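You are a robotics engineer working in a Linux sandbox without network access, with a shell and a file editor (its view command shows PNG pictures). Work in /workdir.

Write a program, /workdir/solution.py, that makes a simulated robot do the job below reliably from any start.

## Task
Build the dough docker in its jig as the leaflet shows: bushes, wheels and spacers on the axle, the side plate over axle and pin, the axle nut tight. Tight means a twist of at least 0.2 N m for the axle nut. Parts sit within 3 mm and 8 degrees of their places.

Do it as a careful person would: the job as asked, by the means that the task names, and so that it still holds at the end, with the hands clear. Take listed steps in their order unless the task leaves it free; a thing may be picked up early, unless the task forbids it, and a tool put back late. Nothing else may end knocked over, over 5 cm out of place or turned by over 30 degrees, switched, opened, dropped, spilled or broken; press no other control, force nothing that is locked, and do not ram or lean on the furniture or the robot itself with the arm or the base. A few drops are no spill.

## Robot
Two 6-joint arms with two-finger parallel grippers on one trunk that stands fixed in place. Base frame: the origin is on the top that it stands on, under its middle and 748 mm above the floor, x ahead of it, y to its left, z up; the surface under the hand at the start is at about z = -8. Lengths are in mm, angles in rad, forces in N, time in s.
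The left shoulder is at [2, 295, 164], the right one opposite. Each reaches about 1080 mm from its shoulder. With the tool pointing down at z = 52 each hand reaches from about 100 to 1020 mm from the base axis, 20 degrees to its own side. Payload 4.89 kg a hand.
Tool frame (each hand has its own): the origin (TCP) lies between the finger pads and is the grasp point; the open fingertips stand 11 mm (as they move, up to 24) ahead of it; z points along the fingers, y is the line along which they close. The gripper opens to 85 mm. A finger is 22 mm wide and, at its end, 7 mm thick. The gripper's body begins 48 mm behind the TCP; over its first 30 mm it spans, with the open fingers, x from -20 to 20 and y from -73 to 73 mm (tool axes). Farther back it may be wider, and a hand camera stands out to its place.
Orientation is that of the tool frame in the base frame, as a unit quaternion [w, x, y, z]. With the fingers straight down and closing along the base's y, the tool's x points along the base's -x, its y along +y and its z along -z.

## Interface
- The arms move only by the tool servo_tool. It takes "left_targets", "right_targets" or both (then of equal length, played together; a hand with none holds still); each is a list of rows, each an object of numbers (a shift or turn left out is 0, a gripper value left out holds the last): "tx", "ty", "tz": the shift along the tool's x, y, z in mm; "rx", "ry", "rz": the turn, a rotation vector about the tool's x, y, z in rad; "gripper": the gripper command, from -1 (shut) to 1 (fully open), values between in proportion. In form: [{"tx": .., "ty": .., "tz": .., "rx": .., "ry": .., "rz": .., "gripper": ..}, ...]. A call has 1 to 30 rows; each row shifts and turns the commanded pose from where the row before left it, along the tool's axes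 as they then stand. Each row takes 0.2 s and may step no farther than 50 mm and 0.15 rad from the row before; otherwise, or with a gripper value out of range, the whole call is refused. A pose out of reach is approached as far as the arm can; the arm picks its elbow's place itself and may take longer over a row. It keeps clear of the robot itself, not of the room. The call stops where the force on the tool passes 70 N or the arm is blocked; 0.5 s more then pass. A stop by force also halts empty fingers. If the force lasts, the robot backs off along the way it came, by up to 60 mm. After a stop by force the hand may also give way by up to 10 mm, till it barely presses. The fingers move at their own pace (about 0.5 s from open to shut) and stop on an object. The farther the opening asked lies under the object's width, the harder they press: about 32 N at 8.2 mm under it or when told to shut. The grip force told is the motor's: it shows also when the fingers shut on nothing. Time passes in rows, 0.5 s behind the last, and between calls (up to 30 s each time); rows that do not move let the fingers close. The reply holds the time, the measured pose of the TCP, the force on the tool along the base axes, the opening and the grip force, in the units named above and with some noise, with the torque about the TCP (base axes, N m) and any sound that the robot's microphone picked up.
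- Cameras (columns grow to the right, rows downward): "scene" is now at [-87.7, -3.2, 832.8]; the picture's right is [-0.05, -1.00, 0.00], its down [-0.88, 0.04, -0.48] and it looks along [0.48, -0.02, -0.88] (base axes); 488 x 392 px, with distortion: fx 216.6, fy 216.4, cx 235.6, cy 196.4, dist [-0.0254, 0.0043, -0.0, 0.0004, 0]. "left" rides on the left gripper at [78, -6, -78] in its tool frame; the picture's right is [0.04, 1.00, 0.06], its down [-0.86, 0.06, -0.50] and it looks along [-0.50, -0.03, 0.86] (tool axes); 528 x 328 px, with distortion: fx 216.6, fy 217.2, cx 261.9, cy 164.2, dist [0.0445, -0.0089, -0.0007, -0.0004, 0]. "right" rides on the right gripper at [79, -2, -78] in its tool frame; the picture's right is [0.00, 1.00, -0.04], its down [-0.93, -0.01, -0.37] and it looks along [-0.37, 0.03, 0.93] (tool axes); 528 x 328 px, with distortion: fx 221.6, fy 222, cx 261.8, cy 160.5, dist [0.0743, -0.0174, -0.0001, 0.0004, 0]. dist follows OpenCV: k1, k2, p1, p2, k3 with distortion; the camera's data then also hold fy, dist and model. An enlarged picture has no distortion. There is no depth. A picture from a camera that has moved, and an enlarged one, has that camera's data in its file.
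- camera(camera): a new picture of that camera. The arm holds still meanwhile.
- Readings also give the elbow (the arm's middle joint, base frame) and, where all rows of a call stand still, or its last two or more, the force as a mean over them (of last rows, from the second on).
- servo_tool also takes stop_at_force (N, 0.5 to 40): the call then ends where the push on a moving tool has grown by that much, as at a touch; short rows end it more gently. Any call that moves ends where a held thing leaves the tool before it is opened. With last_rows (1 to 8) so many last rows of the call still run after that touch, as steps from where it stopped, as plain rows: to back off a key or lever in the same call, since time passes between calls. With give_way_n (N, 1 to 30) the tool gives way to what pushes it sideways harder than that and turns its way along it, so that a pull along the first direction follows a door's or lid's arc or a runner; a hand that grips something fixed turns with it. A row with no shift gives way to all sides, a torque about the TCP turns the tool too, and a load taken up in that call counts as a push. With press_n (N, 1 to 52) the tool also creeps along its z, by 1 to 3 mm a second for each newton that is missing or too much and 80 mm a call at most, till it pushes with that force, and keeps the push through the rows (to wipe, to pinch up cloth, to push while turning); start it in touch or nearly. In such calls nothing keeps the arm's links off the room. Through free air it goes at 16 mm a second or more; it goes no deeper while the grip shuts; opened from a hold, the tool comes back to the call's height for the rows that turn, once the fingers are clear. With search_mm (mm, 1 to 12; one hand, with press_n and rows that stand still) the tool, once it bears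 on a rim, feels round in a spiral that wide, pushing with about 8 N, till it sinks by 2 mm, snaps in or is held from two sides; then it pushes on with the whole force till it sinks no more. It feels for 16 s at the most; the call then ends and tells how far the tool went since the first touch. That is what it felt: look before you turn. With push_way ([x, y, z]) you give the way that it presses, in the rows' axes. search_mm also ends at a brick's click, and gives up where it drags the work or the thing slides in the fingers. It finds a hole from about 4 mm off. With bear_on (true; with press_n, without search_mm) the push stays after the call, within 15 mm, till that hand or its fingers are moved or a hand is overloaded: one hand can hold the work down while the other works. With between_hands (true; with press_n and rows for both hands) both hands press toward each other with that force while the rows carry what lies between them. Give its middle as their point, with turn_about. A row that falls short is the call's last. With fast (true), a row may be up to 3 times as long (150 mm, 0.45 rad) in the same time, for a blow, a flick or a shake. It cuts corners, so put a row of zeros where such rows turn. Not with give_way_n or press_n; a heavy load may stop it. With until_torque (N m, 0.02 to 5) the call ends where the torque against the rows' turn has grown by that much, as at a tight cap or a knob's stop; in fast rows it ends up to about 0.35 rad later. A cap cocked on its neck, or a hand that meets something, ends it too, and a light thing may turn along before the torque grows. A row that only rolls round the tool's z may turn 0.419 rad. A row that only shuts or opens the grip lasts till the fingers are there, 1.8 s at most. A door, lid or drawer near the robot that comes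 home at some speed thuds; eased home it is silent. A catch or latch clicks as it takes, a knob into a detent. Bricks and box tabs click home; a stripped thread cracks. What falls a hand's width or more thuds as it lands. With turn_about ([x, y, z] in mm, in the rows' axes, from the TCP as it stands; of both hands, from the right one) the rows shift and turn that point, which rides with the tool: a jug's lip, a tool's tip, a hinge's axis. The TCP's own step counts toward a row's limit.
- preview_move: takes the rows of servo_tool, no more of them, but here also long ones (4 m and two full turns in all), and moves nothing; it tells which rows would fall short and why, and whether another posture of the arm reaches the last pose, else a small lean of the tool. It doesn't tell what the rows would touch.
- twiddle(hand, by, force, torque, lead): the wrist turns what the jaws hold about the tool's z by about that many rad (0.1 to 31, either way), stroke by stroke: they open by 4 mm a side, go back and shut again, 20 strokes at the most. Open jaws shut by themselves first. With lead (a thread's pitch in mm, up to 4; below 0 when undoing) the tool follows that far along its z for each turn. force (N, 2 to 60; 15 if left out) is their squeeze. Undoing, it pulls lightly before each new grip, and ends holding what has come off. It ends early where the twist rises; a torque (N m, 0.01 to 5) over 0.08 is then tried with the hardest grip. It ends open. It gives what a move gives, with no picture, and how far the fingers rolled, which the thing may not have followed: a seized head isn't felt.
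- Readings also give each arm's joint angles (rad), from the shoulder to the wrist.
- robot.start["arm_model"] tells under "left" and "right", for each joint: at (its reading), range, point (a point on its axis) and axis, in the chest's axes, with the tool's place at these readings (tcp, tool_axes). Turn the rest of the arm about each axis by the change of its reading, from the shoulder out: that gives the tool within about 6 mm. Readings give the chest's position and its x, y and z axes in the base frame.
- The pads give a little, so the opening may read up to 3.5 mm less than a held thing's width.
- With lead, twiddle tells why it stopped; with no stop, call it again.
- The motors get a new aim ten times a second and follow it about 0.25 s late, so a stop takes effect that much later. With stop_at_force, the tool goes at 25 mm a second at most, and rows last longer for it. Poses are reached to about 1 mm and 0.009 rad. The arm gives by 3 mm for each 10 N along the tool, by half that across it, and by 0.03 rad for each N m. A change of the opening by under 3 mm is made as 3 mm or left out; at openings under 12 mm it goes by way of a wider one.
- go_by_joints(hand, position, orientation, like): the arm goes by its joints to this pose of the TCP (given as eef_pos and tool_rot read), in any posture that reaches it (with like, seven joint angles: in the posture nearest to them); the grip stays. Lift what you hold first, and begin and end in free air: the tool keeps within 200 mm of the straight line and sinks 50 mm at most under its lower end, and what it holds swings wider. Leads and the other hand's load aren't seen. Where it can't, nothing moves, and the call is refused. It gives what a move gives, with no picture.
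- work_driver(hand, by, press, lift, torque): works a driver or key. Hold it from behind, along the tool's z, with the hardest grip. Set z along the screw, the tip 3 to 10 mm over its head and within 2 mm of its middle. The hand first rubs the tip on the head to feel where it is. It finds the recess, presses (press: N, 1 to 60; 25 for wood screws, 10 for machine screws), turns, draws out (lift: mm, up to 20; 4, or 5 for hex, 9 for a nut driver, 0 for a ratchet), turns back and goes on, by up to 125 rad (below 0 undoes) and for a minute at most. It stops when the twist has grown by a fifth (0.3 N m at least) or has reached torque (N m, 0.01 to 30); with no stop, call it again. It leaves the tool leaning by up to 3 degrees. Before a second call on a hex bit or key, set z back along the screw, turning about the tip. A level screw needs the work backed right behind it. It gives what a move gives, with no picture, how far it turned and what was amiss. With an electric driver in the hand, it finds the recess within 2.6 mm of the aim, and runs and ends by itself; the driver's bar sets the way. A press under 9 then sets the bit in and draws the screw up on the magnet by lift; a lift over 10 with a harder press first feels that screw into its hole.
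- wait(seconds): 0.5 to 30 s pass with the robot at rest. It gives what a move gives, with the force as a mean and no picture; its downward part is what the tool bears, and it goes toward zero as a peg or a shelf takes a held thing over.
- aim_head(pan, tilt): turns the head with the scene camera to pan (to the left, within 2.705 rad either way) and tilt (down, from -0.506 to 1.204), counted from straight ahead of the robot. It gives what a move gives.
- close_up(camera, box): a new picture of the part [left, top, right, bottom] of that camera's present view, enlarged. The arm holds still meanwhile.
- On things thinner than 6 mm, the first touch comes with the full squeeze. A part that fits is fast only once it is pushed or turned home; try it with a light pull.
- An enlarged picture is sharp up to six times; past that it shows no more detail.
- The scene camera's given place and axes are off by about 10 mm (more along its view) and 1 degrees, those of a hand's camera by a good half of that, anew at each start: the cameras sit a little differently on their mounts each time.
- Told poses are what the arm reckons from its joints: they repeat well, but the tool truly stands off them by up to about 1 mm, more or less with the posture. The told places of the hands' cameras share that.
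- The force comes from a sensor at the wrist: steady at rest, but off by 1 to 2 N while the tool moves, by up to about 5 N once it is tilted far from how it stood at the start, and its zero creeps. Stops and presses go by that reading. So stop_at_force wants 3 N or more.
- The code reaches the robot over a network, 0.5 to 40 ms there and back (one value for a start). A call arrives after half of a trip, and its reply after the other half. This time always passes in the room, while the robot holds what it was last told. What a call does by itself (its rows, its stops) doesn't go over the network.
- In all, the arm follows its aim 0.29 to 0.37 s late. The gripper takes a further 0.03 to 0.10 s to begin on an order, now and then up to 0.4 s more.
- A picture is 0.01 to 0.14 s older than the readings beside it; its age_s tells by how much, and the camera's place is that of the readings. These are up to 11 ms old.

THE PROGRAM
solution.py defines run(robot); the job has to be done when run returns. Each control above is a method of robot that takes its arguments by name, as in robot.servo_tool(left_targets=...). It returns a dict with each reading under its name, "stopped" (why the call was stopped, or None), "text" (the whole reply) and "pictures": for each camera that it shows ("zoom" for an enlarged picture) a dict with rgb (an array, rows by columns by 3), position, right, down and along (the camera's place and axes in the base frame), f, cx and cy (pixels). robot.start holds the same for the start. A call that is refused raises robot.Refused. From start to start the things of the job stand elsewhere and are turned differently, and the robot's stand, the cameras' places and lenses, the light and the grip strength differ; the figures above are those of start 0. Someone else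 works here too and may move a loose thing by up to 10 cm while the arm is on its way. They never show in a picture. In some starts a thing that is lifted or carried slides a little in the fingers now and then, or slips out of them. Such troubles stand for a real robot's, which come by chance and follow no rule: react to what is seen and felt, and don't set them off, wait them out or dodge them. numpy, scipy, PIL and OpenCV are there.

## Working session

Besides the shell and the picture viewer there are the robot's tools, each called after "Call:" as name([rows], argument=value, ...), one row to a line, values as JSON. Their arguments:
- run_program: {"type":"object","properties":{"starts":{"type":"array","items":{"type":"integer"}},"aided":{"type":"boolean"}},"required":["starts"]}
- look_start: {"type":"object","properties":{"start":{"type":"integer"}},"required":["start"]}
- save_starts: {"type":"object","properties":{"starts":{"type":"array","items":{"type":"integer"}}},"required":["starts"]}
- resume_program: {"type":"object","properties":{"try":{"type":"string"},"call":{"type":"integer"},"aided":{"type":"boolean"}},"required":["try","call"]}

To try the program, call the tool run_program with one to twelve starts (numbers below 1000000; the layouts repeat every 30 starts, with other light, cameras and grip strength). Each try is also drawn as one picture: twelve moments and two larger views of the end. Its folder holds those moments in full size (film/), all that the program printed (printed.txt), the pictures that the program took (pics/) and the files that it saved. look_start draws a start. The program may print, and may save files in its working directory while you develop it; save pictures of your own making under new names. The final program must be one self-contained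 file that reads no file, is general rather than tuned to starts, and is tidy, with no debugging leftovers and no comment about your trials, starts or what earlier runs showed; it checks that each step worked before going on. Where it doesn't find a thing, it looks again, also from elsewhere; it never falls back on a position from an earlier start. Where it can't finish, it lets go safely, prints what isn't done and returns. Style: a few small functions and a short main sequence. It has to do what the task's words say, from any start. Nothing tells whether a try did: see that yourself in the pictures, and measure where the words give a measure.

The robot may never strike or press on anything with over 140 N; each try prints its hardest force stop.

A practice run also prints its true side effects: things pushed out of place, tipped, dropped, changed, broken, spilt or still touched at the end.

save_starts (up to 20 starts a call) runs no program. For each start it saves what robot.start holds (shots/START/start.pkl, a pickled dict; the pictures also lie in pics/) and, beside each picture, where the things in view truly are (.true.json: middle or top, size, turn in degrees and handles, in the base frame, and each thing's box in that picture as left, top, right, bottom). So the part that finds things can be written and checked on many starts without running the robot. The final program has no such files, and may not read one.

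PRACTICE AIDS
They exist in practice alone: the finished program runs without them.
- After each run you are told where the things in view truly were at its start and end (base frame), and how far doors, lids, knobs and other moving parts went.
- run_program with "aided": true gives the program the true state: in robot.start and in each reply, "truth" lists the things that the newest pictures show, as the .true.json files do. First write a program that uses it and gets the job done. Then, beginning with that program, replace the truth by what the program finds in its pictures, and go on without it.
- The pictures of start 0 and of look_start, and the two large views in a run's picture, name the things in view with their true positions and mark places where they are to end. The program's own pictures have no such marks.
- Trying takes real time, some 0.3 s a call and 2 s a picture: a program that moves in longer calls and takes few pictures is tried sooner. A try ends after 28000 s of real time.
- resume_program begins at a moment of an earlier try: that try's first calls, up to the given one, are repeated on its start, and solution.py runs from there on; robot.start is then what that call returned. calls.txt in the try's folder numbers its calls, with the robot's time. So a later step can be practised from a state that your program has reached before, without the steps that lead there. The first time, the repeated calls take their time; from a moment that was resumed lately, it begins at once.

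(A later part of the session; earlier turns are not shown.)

```bash
cd /workdir; cat dev/p2_motion.py dev/p3_bench.py
```

```text
# ---------------------------------------------------------------- the arms

SIDE = {"left": 1, "right": -1}
DOWN = np.diag([-1.0, 1.0, -1.0])
UPPER_ARM, FOREARM, WRIST_OFFSET, WRIST_LINK, TOOL_LENGTH = 425, 392, 134, 100, 242
JOINT_LIMITS = np.array([[-2.2, -1.5, 0.3, -1.0, 0.4, -2.95], [2.2, 1.7, 2.76, 4.6, 2.75, 2.95]])
MAST = [((0, 0, 20), (0, 0, 170), 48), ((-20, 0, 200), (-110, 0, 800), 45)]
ROW_KEYS = ("tx", "ty", "tz", "rx", "ry", "rz")


def tool_axes(pose):
    return turn(pose[3]) @ DOWN @ Rotation.from_euler("y", pose[4]).as_matrix()


def fingertip(gap):
    """How far the fingertips stand ahead of the TCP at this opening."""
    return np.interp(gap, [0, 22, 35, 50, 65, 75, 85], [24, 24.2, 23.3, 21.1, 17.8, 14.8, 11])


def balls(capsules):
    """Rows of (x, y, z, radius) that fill the given (end, end, radius) capsules."""
    return np.vstack([np.linspace([*a, r], [*b, r], int(np.linalg.norm(np.subtract(a, b)) / r) + 2)
                      for a, b, r in capsules])


def hand_balls(pose, gap, load=0):
    """Balls that fill the hand with its camera and a load of this radius."""
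    half, tip = gap / 2, fingertip(gap)
    capsules = [((0, -25, -68), (0, 25, -68), 20), ((0, 0, -112), (0, 0, -260), 43),
                ((-45, 0, -98), (-45, 0, -115), 23), ((45, 0, -108), (86, 0, -92), 25)]
    if load:
        capsules.append(((5 - load, 0, tip - 4), (load - 5, 0, tip - 4), 5))
    for s in (-1, 1):
        capsules += [((-8, s * (half + 4), tip - 4), (8, s * (half + 4), tip - 4), 4),
                     ((0, s * (half + 7), tip - 14), (0, s * (half + 7), tip - 45), 9),
                     ((0, s * (half + 15), tip - 52), (0, s * (46 + half / 4), -60), 17)]
    body = balls(capsules)
    body[:, :3] = body[:, :3] @ tool_axes(pose).T + pose[:3]
    return body


def gap_between(a, b):
    return (cdist(a[:, :3], b[:, :3]) - a[:, 3:] - b[:, 3]).min()


def line(a, b, step=40):
    """The poses that lead from a to b in even steps."""
    span = np.subtract(b, a)
    count = max(np.linalg.norm(span[:3]) / step, np.linalg.norm(span[3:]) / 0.13)
    return np.linspace(a, b, int(count) + 2)[1:]


class Arm:
    """One arm: its readings, its geometry and its moves."""

    def __init__(self, robot, side):
        self.robot, self.side, self.reading = robot, side, robot.start
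        self.base = np.add(robot.start["chest position"], robot.start["arm_model"][side]["point"][0])
        self.camera, self.parked = Camera(robot, side, self), self.body(self.mirrored(LOOKOUTS[0]))
        self.frame = self.scale = None  # the docker frame's place and size, as this hand has measured them
        self.holds = self.hold = None  # the kind of part in the fingers, and its place against the hand

    def read(self, name):
        return np.array(self.reading[f"{self.side}_{name}"])

    @property
    def gap(self):
        return float(self.read("finger_gap"))

    @property
    def axes(self):
        return Rotation.from_quat(np.roll(self.read("tool_rot"), -1)).as_matrix()

    @property
    def pose(self):
        axes = self.axes
        yaw, lean = np.arctan2(-axes[0, 1], axes[1, 1]), np.arctan2(axes[2, 0], -axes[2, 2])
        return self.unwound([*self.read("eef_pos"), yaw, lean])

    @property
    def load(self):
        return np.r_[placed(self.hold[:3], self.pose, 1), self.pose[3] + self.hold[3]]

    def mirrored(self, pose):
        return np.multiply(pose, [1.0, SIDE[self.side], 1, SIDE[self.side], 1])

    def body(self, pose):
        """Balls that fill what the other arm has to keep off, with this one at the pose."""
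        return np.vstack([balls(self.posture(pose)[1] + MAST), hand_balls(pose, 85)])

    def unwound(self, pose):
        """The same pose, with its yaw counted from the middle of the wrist's range."""
        pose, (joints, _) = np.array(pose, float), self.posture(pose)
        middle = SIDE[self.side] * (joints[5] - joints[0])
        pose[3] = middle + wrap(pose[3] - middle)
        return pose

    def posture(self, pose):
        """The joint angles at this pose, elbow up, and the links as capsules from the base out."""
        mirror, axes = np.diag([1, -SIDE[self.side], 1]), tool_axes(pose)
        wrist = pose[:3] - TOOL_LENGTH * axes[:, 2]
        x, y, z = mirror @ (wrist - self.base)
        ahead = np.sqrt(max(x * x + y * y - WRIST_OFFSET ** 2, 0))
        pan = np.arctan2(y, x) - np.arctan2(WRIST_OFFSET, ahead)
        rest = turn(-pan) @ mirror @ axes @ mirror @ DOWN
        pitch, bend, roll = Rotation.from_matrix(rest).as_euler("YXZ")
        out, up = ahead - WRIST_LINK * np.cos(pitch), z + WRIST_LINK * np.sin(pitch)
        fold = np.arccos(np.clip((out ** 2 + up ** 2 - UPPER_ARM ** 2 - FOREARM ** 2)
                                 / (2 * UPPER_ARM * FOREARM), -1, 1))
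        lift = np.arctan2(out, up) - np.arctan2(FOREARM * np.sin(fold), UPPER_ARM + FOREARM * np.cos(fold))
        ex, ez = UPPER_ARM * np.sin(lift), UPPER_ARM * np.cos(lift)
        links = [((0, 0, -130), (0, 0, 0), 72), ((0, 0, 0), (0, 155, 0), 62), ((0, 138, 0), (ex, 138, ez), 52),
                 ((ex, 25, ez), (ex, 145, ez), 60), ((ex, 7, ez), (out, 7, up), 42),
                 ((out, -10, up), (out, WRIST_OFFSET, up), 45),
                 ((out, WRIST_OFFSET, up), (ahead, WRIST_OFFSET, z), 48)]
        frame = mirror @ turn(pan)
        return (np.array([pan, lift, fold, lift + fold - pitch, np.pi / 2 - bend, -roll]),
                [(self.base + frame @ a, self.base + frame @ b, r) for a, b, r in links])

    def rows(self, poses):
        """The argument of servo_tool that leads from here through these poses."""
        rows, place, axes = [], self.read("eef_pos"), self.axes
        for pose in poses:
            twist = Rotation.from_matrix(axes.T @ tool_axes(pose)).as_rotvec()
            rows.append(dict(zip(ROW_KEYS, map(float, [*(axes.T @ (pose[:3] - place)), *twist]))))
            place, axes = pose[:3], tool_axes(pose)
        return {f"{self.side}_targets": rows}

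    def reaches(self, poses):
        thinned = poses[::-(len(poses) // 30 + 1)][::-1]
        return "fall short" not in self.robot.preview_move(**self.rows(thinned))["text"]

    def call(self, control, **arguments):
        """Use a control that moves this arm; tell why it stopped, or None."""
        self.reading = getattr(self.robot, control)(**arguments)
        if self.holds and (self.gap < 12 or "left the tool" in (self.reading["stopped"] or "")):
            kind, self.holds = self.holds, None
            raise Trouble(f"the {kind} slipped out of the fingers")
        return self.reading["stopped"]

    def follow(self, poses):
        for first in range(0, len(poses), 30):
            stop = self.call("servo_tool", **self.rows(poses[first:first + 30]))
            if stop:
                raise Trouble(stop)
        if np.linalg.norm(self.pose[:3] - poses[-1][:3]) > 4:
            raise Trouble(f"the {self.side} hand fell short")

    def move(self, pose, step=25):
        self.follow(line(self.pose, self.unwound(pose), step))

    def feel(self, pose, force, step=3):
        """Move straight toward the pose; tell whether a touch ended the move."""
        step = max(step, np.linalg.norm(pose[:3] - self.pose[:3]) / 29)
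        rows = self.rows(line(self.pose, self.unwound(pose), step))
        stop = self.call("servo_tool", **rows, stop_at_force=force)
        if stop and "force" not in stop:
            raise Trouble(stop)
        return bool(stop)

    def grip(self, gap):
        self.call("servo_tool", **{f"{self.side}_targets": [{"gripper": float(min(gap, 85) / 42.5 - 1)}]})

    def let_go(self):
        self.holds = None
        self.grip(self.gap + 12)

    def search(self):
        """Bear down lightly and feel round till the load sinks."""
        self.call("servo_tool", **{f"{self.side}_targets": [{"tz": 0}] * 2}, press_n=8, search_mm=5)


# ---------------------------------------------------------------- the bench

# Boxes (x0, x1, half width, height) that enclose the jig with the docker, and the leaning leaflet.
BULK = {"jig": [(-35, 205, 50, 14.5), (-24, 200, 24, 24), (41, 63, 24, 74), (136, 200, 24, 100), (57, 192, 15, 103),
                (-28, 28, 14, 138), (-22, 22, 22, 138), (-14, 14, 28, 138), (-13, 65, 13, 170)],
        "leaflet": [(x - 101, 100, 214, 1.7 * (x + 16)) for x in range(0, 160, 16)]}
# Poses of the left hand (the right one mirrors them) from which, or past which, the table is searched.
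LOOKOUTS = [(500, 400, 400, 0, 0), (440, 160, 420, 0, 0), (380, 330, 300, -1.5, 0.3), (400, 480, 300, 0.5, 0.4)]
HOVER = 72


class Bench:
    """The robot at its table: what is known to stand where, and the ways between."""

    def __init__(self, robot):
        self.arms = {side: Arm(robot, side) for side in SIDE}
        self.scene = Camera(robot, "scene")
        self.scale, self.table, self.fixtures = 0.97, -5.0, {}
        self.parts, self.wood, self.tried = [], np.empty((0, 3)), []
        self.random = np.random.default_rng(0)

    def other(self, arm):
        return next(other for other in self.arms.values() if other is not arm)

    def room(self, body):
        """How far each of these balls keeps from the jig and the leaflet."""
        room = np.full(len(body), np.inf)
        for name, (place, scale) in self.fixtures.items():
            x, y, z = ((body[:, :3] - place[:3]) @ turn(place[3])).T[:, :, None]
            x0, x1, half, height = scale * np.array(BULK[name]).T
            outside = np.maximum([np.maximum(x0 - x, x - x1), abs(y) - half, z - height], 0)
            room = np.minimum(room, np.linalg.norm(outside, axis=0).min(1) - body[:, 3])
        return room

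    def in_the_open(self, points, eye, margin):
        """Which points the eye sees past the jig and the leaflet."""
        rays = np.linspace(points, points + 0.6 * (eye - points), 60).reshape(-1, 3)
        return self.room(np.c_[rays, np.full(len(rays), margin)]).reshape(60, -1).min(0) > 0

    def forget(self, place):
        self.parts = [(kind, known) for kind, known in self.parts if np.linalg.norm((known - place)[:2]) > 13]

    def note(self, kind, place):
        self.forget(place)
        self.parts.append((kind, place))

    def scan(self, camera, x, y, reach=140):
        """Note the parts and the loose wood that the camera sees round this spot of the table."""
        middle = np.array([x, y, self.table, 0])
        view = camera.look(middle[:3], reach + 20)
        if view is None:
            return
        for kind in RADIUS:
            for place in view.spot(kind, middle, self.scale, reach)[::-1]:
                if view.resembles(kind, place, self.scale) and self.in_the_open(raised(place, 20)[:3], view.eye, 0):
                    self.note(kind, place)
        steps = np.arange(-reach, reach, 6)
        grid = middle[:3] + [(dx, dy, 14) for dx in steps for dy in steps]
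        red, green, blue = view.colour(grid).T + 5
        warm = (red > 1.5 * blue) & (red > 1.1 * green) & view.shows(grid) & self.in_the_open(grid, view.eye, 8)
        warm &= cdist(grid[:, :2], [(0, 0)] + [place[:2] for _, place in self.parts]).min(1) > 22
        warm = binary_opening(warm.reshape(len(steps), -1), np.ones((2, 2))).ravel()
        self.wood = np.vstack([self.wood, grid[warm]])

    def clutter(self, but=None):
        """Balls that fill the loose things, but for the part at the given place."""
        things = [np.c_[self.wood + [0, 0, dz], np.full(len(self.wood), 4)] for dz in (-8, 12, 32)]
        for kind, place in self.parts:
            if place is not but:
                half, radius = (28, 14) if kind == "plate" else (0, RADIUS[kind] * self.scale)
                things.append(balls([(*placed([(-half, 0, 5), (half, 0, 5)], place, self.scale), radius)]))
        return np.vstack(things + [balls(MAST)])

    def clearance(self, arm, pose, gap, beside):
        """How far the arm keeps from the fixtures, itself and the balls beside it; below 0 if out of reach."""
        joints, links = arm.posture(pose)
        if (joints < JOINT_LIMITS[0]).any() or (joints > JOINT_LIMITS[1]).any():
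            return -100
        hand, wrist = hand_balls(pose, gap, RADIUS.get(arm.holds, 0)), balls(links[5:])
        whole = np.vstack([hand, wrist, balls(links[2:5])])
        return min(self.room(whole).min(), gap_between(whole, beside) - 10,
                   gap_between(np.vstack([hand, wrist]), balls(links[:3])), gap_between(hand, balls(links[4:5])) + 15)

    def ease(self, arm, pose, gap, clutter):
        """The least room that the hand has on its way down to the pose, with the other one parked."""
        return min(gap_between(hand_balls(pose, gap), clutter),
                   *(self.clearance(arm, raised(pose, dz), gap, self.other(arm).parked) for dz in (0, HOVER)))

    def routes(self, start, goal):
        """Ways from start to goal as lists of corners, the plainest first."""
        yield [start, goal]
        low, high = sorted([start, goal], key=lambda pose: pose[2])
        for rise, share in itertools.product((0, 60, 130, 200), (0.7, 0.4, 0)):
            foot = low + share * (high - low) * [1, 1, 0, 1, 1]
            corners = [low, foot, raised(foot, high[2] + rise - low[2]), raised(high, rise), high]
            yield corners if low is start else corners[::-1]
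        bound = np.r_[np.maximum(np.maximum(abs(start[:2]), abs(goal[:2])), 480), 500, 9, 1]
        for spread in np.linspace(0.2, 1, 1500):
            detour = spread * self.random.normal([40, 0, 120, 0, 0], [110, 110, 80, 0.6, 0.3], (2, 5))
            yield [start, *np.clip([start, goal] + detour, -bound, bound), goal]

    def go(self, arm, goal):
        """Bring the hand to the pose by a way that is clear and stays above the loose things."""
        start, goal = arm.pose, arm.unwound(goal)
        if (abs(goal - start) < [1.5, 1.5, 1.5, 0.02, 0.02]).all():
            return
        beside = self.other(arm).body(self.other(arm).pose)
        needed = min(25, *(self.clearance(arm, pose, arm.gap, beside) - 3 for pose in (start, goal)))
        lowest = min(start[2], goal[2]) - 1
        ways = (np.vstack([line(a, b) for a, b in zip(corners, corners[1:])]) for corners in self.routes(start, goal))
        clear = (way for way in ways
                 if all(pose[2] > lowest and self.clearance(arm, pose, arm.gap, beside) > needed for pose in way))
        for way in itertools.islice(clear, 25):
            if arm.reaches(way):
                return arm.follow(way)
        raise Trouble(f"the {arm.side} hand finds no clear way")

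    def park(self, lookout=LOOKOUTS[0]):
        for arm in sorted(self.arms.values(), key=lambda arm: -SIDE[arm.side] * arm.pose[1]):
            self.go(arm, arm.mirrored(lookout))

    def reach(self, arm, goal):
        """Park the other hand, and bring this one to the pose."""
        self.go(self.other(arm), self.other(arm).mirrored(LOOKOUTS[0]))
        self.go(arm, goal)
```

```bash
cd /workdir; cat dev/p4_job.py dev/p9_debug.py
```

```text
# ---------------------------------------------------------------- finding things

def find_jig(bench):
    view = bench.scene.look([350, 0, 0], 350)
    score, place = view.match("jig", np.array([260, 0, bench.table, 0]), bench.scale, 240,
                              np.arange(-0.8, 0.81, 0.025), 2)[0]
    if score < 0.4:
        raise Trouble("the jig is not to be seen")
    bench.fixtures["jig"] = place, bench.scale


def find_leaflet(bench):
    view, found = bench.scene.look([[550, 0, 0], [700, 0, 250]], 380), []
    for scale, y in itertools.product(np.arange(0.86, 1.15, 0.02), range(-200, 201, 100)):
        place = np.array([620, y, bench.table, 0])
        for reach, sway, cell in ((150, 0.5, 10), (40, 0.1, 7), (25, 0.05, 4)):
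            score, place = view.match("leaflet", place, scale, reach, place[3] + np.linspace(-sway, sway, 13), cell)[0]
        found.append((score, place, scale))
    score, place, scale = max(found, key=lambda entry: entry[0])
    if score < 0.55:
        raise Trouble("the leaflet is not to be seen")
    bench.fixtures["leaflet"] = place, scale


def over_frame(bench, yaw, lean, offset):
    """The pose, turned against the jig, that has the frame's top at this offset in the tool's axes."""
    jig = bench.fixtures["jig"][0]
    pose = np.array([0, 0, 0, jig[3] + yaw, lean])
    pose[:3] = placed([26, 0, 155], jig, bench.scale) - tool_axes(pose) @ offset
    return pose


def measure_jig(bench, arm):
    """Look at the jig from all round: that gives its place and size, and the hand camera's mount."""
    sightings = []
    for yaw, lean, offset in ((0, 0, (60, 0, 110)), (1.3, 0, (0, 0, 60)), (1.3, 0.5, (0, 0, 60)),
                              (-1.3, -0.4, (0, 0, 60)), (-1.3, 0, (0, 0, 60)), (0, 0, (-26, 0, 50))):
        bench.reach(arm, over_frame(bench, yaw * SIDE[arm.side] + bench.random.normal(0, 0.03), lean, offset))
        if not sightings:
            jig = bench.fixtures["jig"][0]
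            found = arm.camera.look_at("jig", jig, bench.scale, 50).match("jig", jig, bench.scale, 60, jig[3:], 1.5)
            bench.fixtures["jig"] = found[0][1], bench.scale
        sightings += [(arm.camera.look_at(kind, *bench.fixtures["jig"], 22), kind) for kind in ("jig", "frame")]
    places, bench.scale = calibrate(sightings, *bench.fixtures["jig"], 1)
    bench.fixtures["jig"], bench.table = (places["jig"], bench.scale), places["jig"][2]
    arm.frame, arm.scale = sightings[-1][0].refine("frame", places["frame"], bench.scale), bench.scale


def adjust_scene_camera(bench):
    calibrate([(bench.scene.look_at("jig", *bench.fixtures["jig"], 50), "jig")], *bench.fixtures["jig"], 0)


def from_lookouts(bench, look, *arguments):
    """Have a look, and have it again with the arms elsewhere while it fails."""
    for lookout in LOOKOUTS:
        try:
            bench.park(lookout)
            return look(bench, *arguments)
        except Trouble as trouble:
            reason = trouble
    raise reason


def survey(bench, kind):
    """Search the whole table anew; the hand cameras join in while no part of this kind shows."""
    bench.wood = np.empty((0, 3))
    for camera in [bench.scene] + [arm.camera for arm in bench.arms.values()]:
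        for x, y in itertools.product((30, 270, 510), (-480, -240, 0, 240, 480)):
            bench.scan(camera, x, y)
        if kind in dict(bench.parts):
            return
    raise Trouble(f"no {kind} is to be seen")


def get_bearings(bench):
    for look in (find_leaflet, find_jig):
        from_lookouts(bench, look)
    for arm in bench.arms.values():
        from_lookouts(bench, measure_jig, arm)
    for look in (adjust_scene_camera, find_leaflet):
        from_lookouts(bench, look)


def sight(arm, kind, guess, reach, levels=(0,)):
    """The place of the part that the hand camera shows near the guess, on one of the levels; or None."""
    view = arm.camera.look_at(kind, guess, arm.scale, reach + 6)
    found = [place for dz in levels for place in view.spot(kind, raised(guess, dz), arm.scale, reach)
             if view.resembles(kind, place, arm.scale, 0.12)] if view else []
    return max(found, key=lambda place: view.score(kind, place, arm.scale) - 0.004 * place[2], default=None)


# ---------------------------------------------------------------- taking and setting down

WIDTH = {"bush": 18.2, "spacer": 23.7, "wheel": 53, "nut": 25.7, "plate": 26.2}
BOARD = 14.4


def grasps(kind, place, scale):
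    """Each (pose, width, fit) in which the part can be taken; fit tells whether it can be mounted so."""
    for step, lean in itertools.product(range(0, 20, {"wheel": 2, "plate": 5}.get(kind, 1)), (0, 0.3, -0.3, 0.6)):
        lengthwise = kind == "plate" and step % 2
        width, yaw = scale * (78 if lengthwise else WIDTH[kind]), place[3] + step * np.pi / 10
        pose = np.array([*place[:2], place[2] + (4 if kind == "nut" else 1.2) + 11 * np.sin(abs(lean)), yaw, lean])
        pose[:3] -= tool_axes(pose)[:, 2] * fingertip(width) + turn(yaw)[:, 0] * 8 * lean
        yield pose, width, not (lean or lengthwise)


def choose(bench, kind):
    """The (arm, place, pose, width, opening, fit) of the grasp with the most room and the least bother."""
    options = []
    for place, arm in itertools.product([place for name, place in bench.parts if name == kind], bench.arms.values()):
        clutter = bench.clutter(place)
        for (pose, width, fit), play in itertools.product(grasps(kind, place, bench.scale), (14, 7)):
            opening = min(width + play, 85)
            room = bench.ease(arm, pose, opening, clutter)
            bother = (1.5 * (not fit) + abs(pose[4]) + 0.1 * abs(arm.unwound(pose)[3]) - SIDE[arm.side] * pose[1] / 1000
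                      + sum(1 + np.cos(pose[3] - old[3]) for hand, old in bench.tried
                            if hand is arm and np.linalg.norm(pose[:2] - old[:2]) < 40))
            merit = min(room, 3) + min(room, 20) / 20 + play / 10 - bother
            options.append((merit, arm, place, pose, width, opening, fit))
    return max(options, key=lambda option: option[0])[1:]


def take(bench, kind):
    """Pick up a part of this kind; give the hand if it holds it fit to be mounted."""
    if kind not in dict(bench.parts):
        from_lookouts(bench, survey, kind)
    arm, known, pose, width, opening, fit = choose(bench, kind)
    bench.tried.append((arm, pose))
    bench.reach(arm, raised(pose, HOVER))
    arm.grip(opening)
    bench.forget(known)
    place = sight(arm, kind, np.r_[known[:2], arm.frame[2], known[3]], 20, (0, BOARD * arm.scale))
    if place is None:
        bench.tried.pop()
        bench.scan(arm.camera, *known[:2])
        raise Trouble(f"the {kind} is no longer where it was")
    bench.note(kind, place)
    shift = np.r_[(place - known)[:3], wrap(place[3] - known[3], SYMMETRY.get(kind, 1e-6)), 0]
    if np.linalg.norm(shift * [1, 1, 1, 40, 0]) > 6:
        bench.tried.pop()
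        raise Trouble(f"the {kind} has shifted")
    pose = pose + shift
    arm.move(raised(pose, HOVER - 10))
    if arm.feel(pose, 6):
        arm.move(raised(arm.pose, 3))
    if arm.pose[2] > pose[2] + 6:
        arm.move(raised(pose, HOVER))
        bench.scan(arm.camera, *known[:2], 80)
        raise Trouble(f"something is in the way at the {kind}")
    arm.grip(0)
    if abs(arm.gap - width) > 3:
        arm.grip(opening)
        arm.move(raised(pose, HOVER))
        raise Trouble(f"the fingers missed the {kind}")
    arm.holds, arm.hold = kind, np.r_[(place[:3] - arm.pose[:3]) @ turn(pose[3]), place[3] - pose[3]]
    bench.forget(place)
    arm.move(raised(pose, HOVER))
    return arm if fit else None


def set_down(bench, arm):
    """Lay what the hand holds on a free spot of the table, where it is easy to take again."""
    kind, clutter, lean, options = arm.holds, bench.clutter(), bench.tried[-1][1][4], []
    for x, y, yaw in itertools.product(range(200, 500, 25), range(-300, 301, 25), (arm.pose[3], 0)):
        ball = np.array([[x, y, bench.table, RADIUS[kind]]])
        free = min(bench.room(ball)[0] - 30, gap_between(ball, clutter), 40)
        if free > 5:
            poses = [np.array([x, y, arm.frame[2] - arm.hold[2], yaw, tilt]) for tilt in (lean, 0)]
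            room = min(15, *(bench.ease(arm, pose, arm.gap + 12, clutter) for pose in poses))
            options.append((free + 3 * room - np.linalg.norm((poses[0] - arm.pose)[:2]) / 20, poses[0]))
    pose = max(options, key=lambda option: option[0])[1]
    bench.reach(arm, raised(pose, HOVER))
    if not arm.feel(raised(pose, 6), 5):
        arm.feel(raised(pose, -8), 4, 1)
    bench.note(kind, arm.load)
    arm.let_go()
    arm.move(raised(pose, HOVER))


# ---------------------------------------------------------------- building

STEPS = ["bush"] + ["wheel", "spacer"] * 4 + ["wheel", "bush", "plate", "nut"]
FIRST_SEAT, SHOULDER, AXLE_TIP = 21.3, 151.8, 167.5
PALM, PITCH, TORQUE = 42, 1.0, 0.35


def seat(arm, step):
    """Where this step's part belongs, as this hand sees the frame. The wheels' pins are staggered."""
    kind = STEPS[step]
    stacked = FIRST_SEAT + sum(HEIGHT[lower] for lower in STEPS[:step])
    foot = {"plate": (26, 0, SHOULDER), "nut": (0, 0, SHOULDER + HEIGHT["plate"])}.get(kind, (0, 0, stacked))
    return np.r_[placed(foot, arm.frame, arm.scale), arm.frame[3] + np.pi / 10 * (step in (3, 7))]


def seated(bench, arm, step):
    """Whether this step's part shows in its place, from one side or another."""
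    for yaw in (0, 0.7, -0.7):
        try:
            bench.reach(arm, over_frame(bench, yaw, -0.25, (-30, 0, 65)))
        except Trouble:
            continue
        place = sight(arm, STEPS[step], seat(arm, step), 8)
        if place is not None and np.linalg.norm((place - seat(arm, step))[:2]) < 3:
            return True
    return False


def lower(bench, arm, step):
    """Line the held part up with the axle and feel it down, till it is well on."""
    kind, goal, tip = STEPS[step], seat(arm, step), arm.frame[2] + arm.scale * AXLE_TIP
    above = np.r_[goal[:2], tip - arm.hold[2], goal[3], 0]
    bench.reach(arm, raised(above, 25))
    place = sight(arm, kind, arm.load, 12)
    if place is None:
        raise Trouble(f"the {kind} sits askew in the fingers")
    twist = wrap(goal[3] - place[3], np.pi) * (kind == "plate")
    above[:2] = (goal[:3] + turn(twist) @ (arm.pose[:3] - place[:3]))[:2]
    above[3] = arm.pose[3] + twist
    enough = above[2] - {"nut": 1.5, "plate": 11}.get(kind, 20)
    bottom = raised(above, max(goal[2] - 2 - tip, arm.hold[2] - PALM))
    arm.move(raised(above, 8))
    for _ in range(3):
        arm.feel(np.r_[above[:2], bottom[2:]], 6, 1 if kind == "nut" else 2)
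        if arm.pose[2] < enough:
            return
        arm.search()
        above = arm.pose
    arm.move(np.r_[arm.pose[:2], tip - arm.hold[2] + 25, arm.pose[3:]])
    raise Trouble(f"the {kind} does not go on")


def tighten(arm, step):
    for _ in range(6):
        stop = arm.call("twiddle", hand=arm.side, by=20, lead=PITCH, torque=TORQUE)
        if stop and "torque asked" in stop:
            return
    raise Trouble("the nut does not get tight")


def mount(bench, arm, step):
    lower(bench, arm, step)
    if STEPS[step] == "nut":
        arm.holds = None
        tighten(arm, step)
    arm.let_go()
    arm.move(np.r_[arm.pose[:2], arm.frame[2] + arm.scale * AXLE_TIP + 50, arm.pose[3:]])


def build(bench, step):
    """Do one step of the leaflet, anew as long as its part doesn't show in its place."""
    bench.tried = []
    for _ in range(12):
        arm = None
        try:
            arm = take(bench, STEPS[step])
            if arm:
                mount(bench, arm, step)
        except Trouble as trouble:
            print(f"step {step + 1}: {trouble}")
        for hand in bench.arms.values():
            if hand.holds:
                set_down(bench, hand)
        if arm and seated(bench, arm, step):
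            return
    raise Trouble(f"the {STEPS[step]} could not be fitted")


def run(robot):
    bench, done = Bench(robot), 0
    try:
        get_bearings(bench)
        for step in range(len(STEPS)):
            build(bench, step)
            done += 1
    except (Trouble, robot.Refused) as trouble:
        print(f"Stopped: {trouble}. Not fitted: {', '.join(STEPS[done:])}.")
    bench.park()


# ======== debugging (not in the final)
import pickle,time
np.set_printoptions(precision=1,suppress=True,linewidth=170)
LOG=open('log.txt','w'); SIGHTS=[]; PICS=[]
def log(*a): print(*a,file=LOG,flush=True)
def fmt(x):
    if isinstance(x,np.ndarray): return '['+' '.join(('%.1f' if i<3 else '%.2f')%v for i,v in enumerate(x))+']' if x.ndim==1 else str(x.shape)
    if isinstance(x,(tuple,list)): return '('+','.join(fmt(v) for v in x if not isinstance(v,Bench))+')'
    if isinstance(x,Arm): return x.side
    if isinstance(x,Camera): return x.name
    if isinstance(x,float): return '%.1f'%x
    return str(x)
def traced(f):
    def g(*a,**k):
        log('>',f.__name__,fmt(a)); t=time.process_time()
        try: r=f(*a,**k)
        except Exception as e: log('! ',f.__name__,repr(e)); raise
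        log('<',f.__name__,fmt(r),'cpu %.1f'%(time.process_time()-t)); return r
    g.__name__=f.__name__
    return g
for _n in 'find_jig find_leaflet measure_jig adjust_scene_camera choose take set_down seated lower tighten build'.split(): globals()[_n]=traced(globals()[_n])
_survey=survey
def survey(b,kind):
    try: _survey(b,kind)
    finally: log('SURVEY',kind,len(b.parts),fmt(b.parts),'wood',len(b.wood))
_sight=sight
def sight(arm,kind,guess,*a,**k):
    n=len(PICS); r=_sight(arm,kind,guess,*a,**k)
    if len(PICS)>n:
        v=View(PICS[-1],arm.camera.mount)
        SIGHTS.append(dict(n=n,call=PICS[-1]['call'],side=arm.side,kind=kind,guess=guess,found=r,mount=arm.camera.mount.copy(),scale=arm.scale,pose=arm.pose,holds=arm.holds,args=a))
        log('  SIGHT',PICS[-1]['call'],kind,fmt(guess),'->',None if r is None else (fmt(r[:4]-guess[:4]),'score %.2f'%v.score(kind,r,arm.scale)))
    return r
_init=Bench.__init__; BENCH=[]
def _i(s,r): _init(s,r); BENCH.append(s)
Bench.__init__=_i
class Spy:
    def __init__(s,r): s.r=r; s.start=r.start; s.Refused=r.Refused; s.n=0
    def __getattr__(s,k):
        def f(**a):
            r=getattr(s.r,k)(**a); s.n+=1
            if k=='close_up': PICS.append(dict(r['pictures']['zoom'],call=s.n,cam=a['camera'],truth=r.get('truth')))
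            elif k=='preview_move':
                if 'fall short' in r['text']: log('   preview',r['text'][:200].replace('\n',' '))
            elif k!='camera':
                h=a.get('hand') or ('left' if 'left_targets' in a else 'right')
                extra=[l for l in r['text'].split('\n') if l and not l.startswith(('left_','right_','t:','chest','head','stopped','left joints','right joints'))]
                log('   %d %s %s t%.0f'%(s.n,k[:5],h[0],r['t']),len(a.get(h+'_targets',[])),{x:y for x,y in a.items() if 'targets' not in x} or '',r[h+'_eef_pos'],'F',r[h+'_ft_force'],'gap',r[h+'_finger_gap'],r[h+'_grasp_force'],(r['stopped'] or '').replace('; the commanded pose now lies on the row\'s line, as far along as the tool got',''),extra or '')
            return r
        return f
_run=run
def run(robot):
    t=time.time(); spy=Spy(robot)
    try:
        _run(spy)
        if 'EXTRA' in globals(): EXTRA(BENCH[0])
    finally:
        b=BENCH[0]
        log('FIX',{k:(fmt(p),round(s,3)) for k,(p,s) in b.fixtures.items()},[(fmt(a.frame),a.scale,fmt(a.camera.mount)) for a in b.arms.values()])
        pickle.dump(dict(pics=PICS,sights=SIGHTS,fix=b.fixtures,scene=b.scene.mount,arms={s:(a.frame,a.scale,a.camera.mount) for s,a in b.arms.items()}),open('dbg.pkl','wb'))
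        print('real %.0f s, %d calls, %d pics'%(time.time()-t,spy.n,len(PICS)))
```

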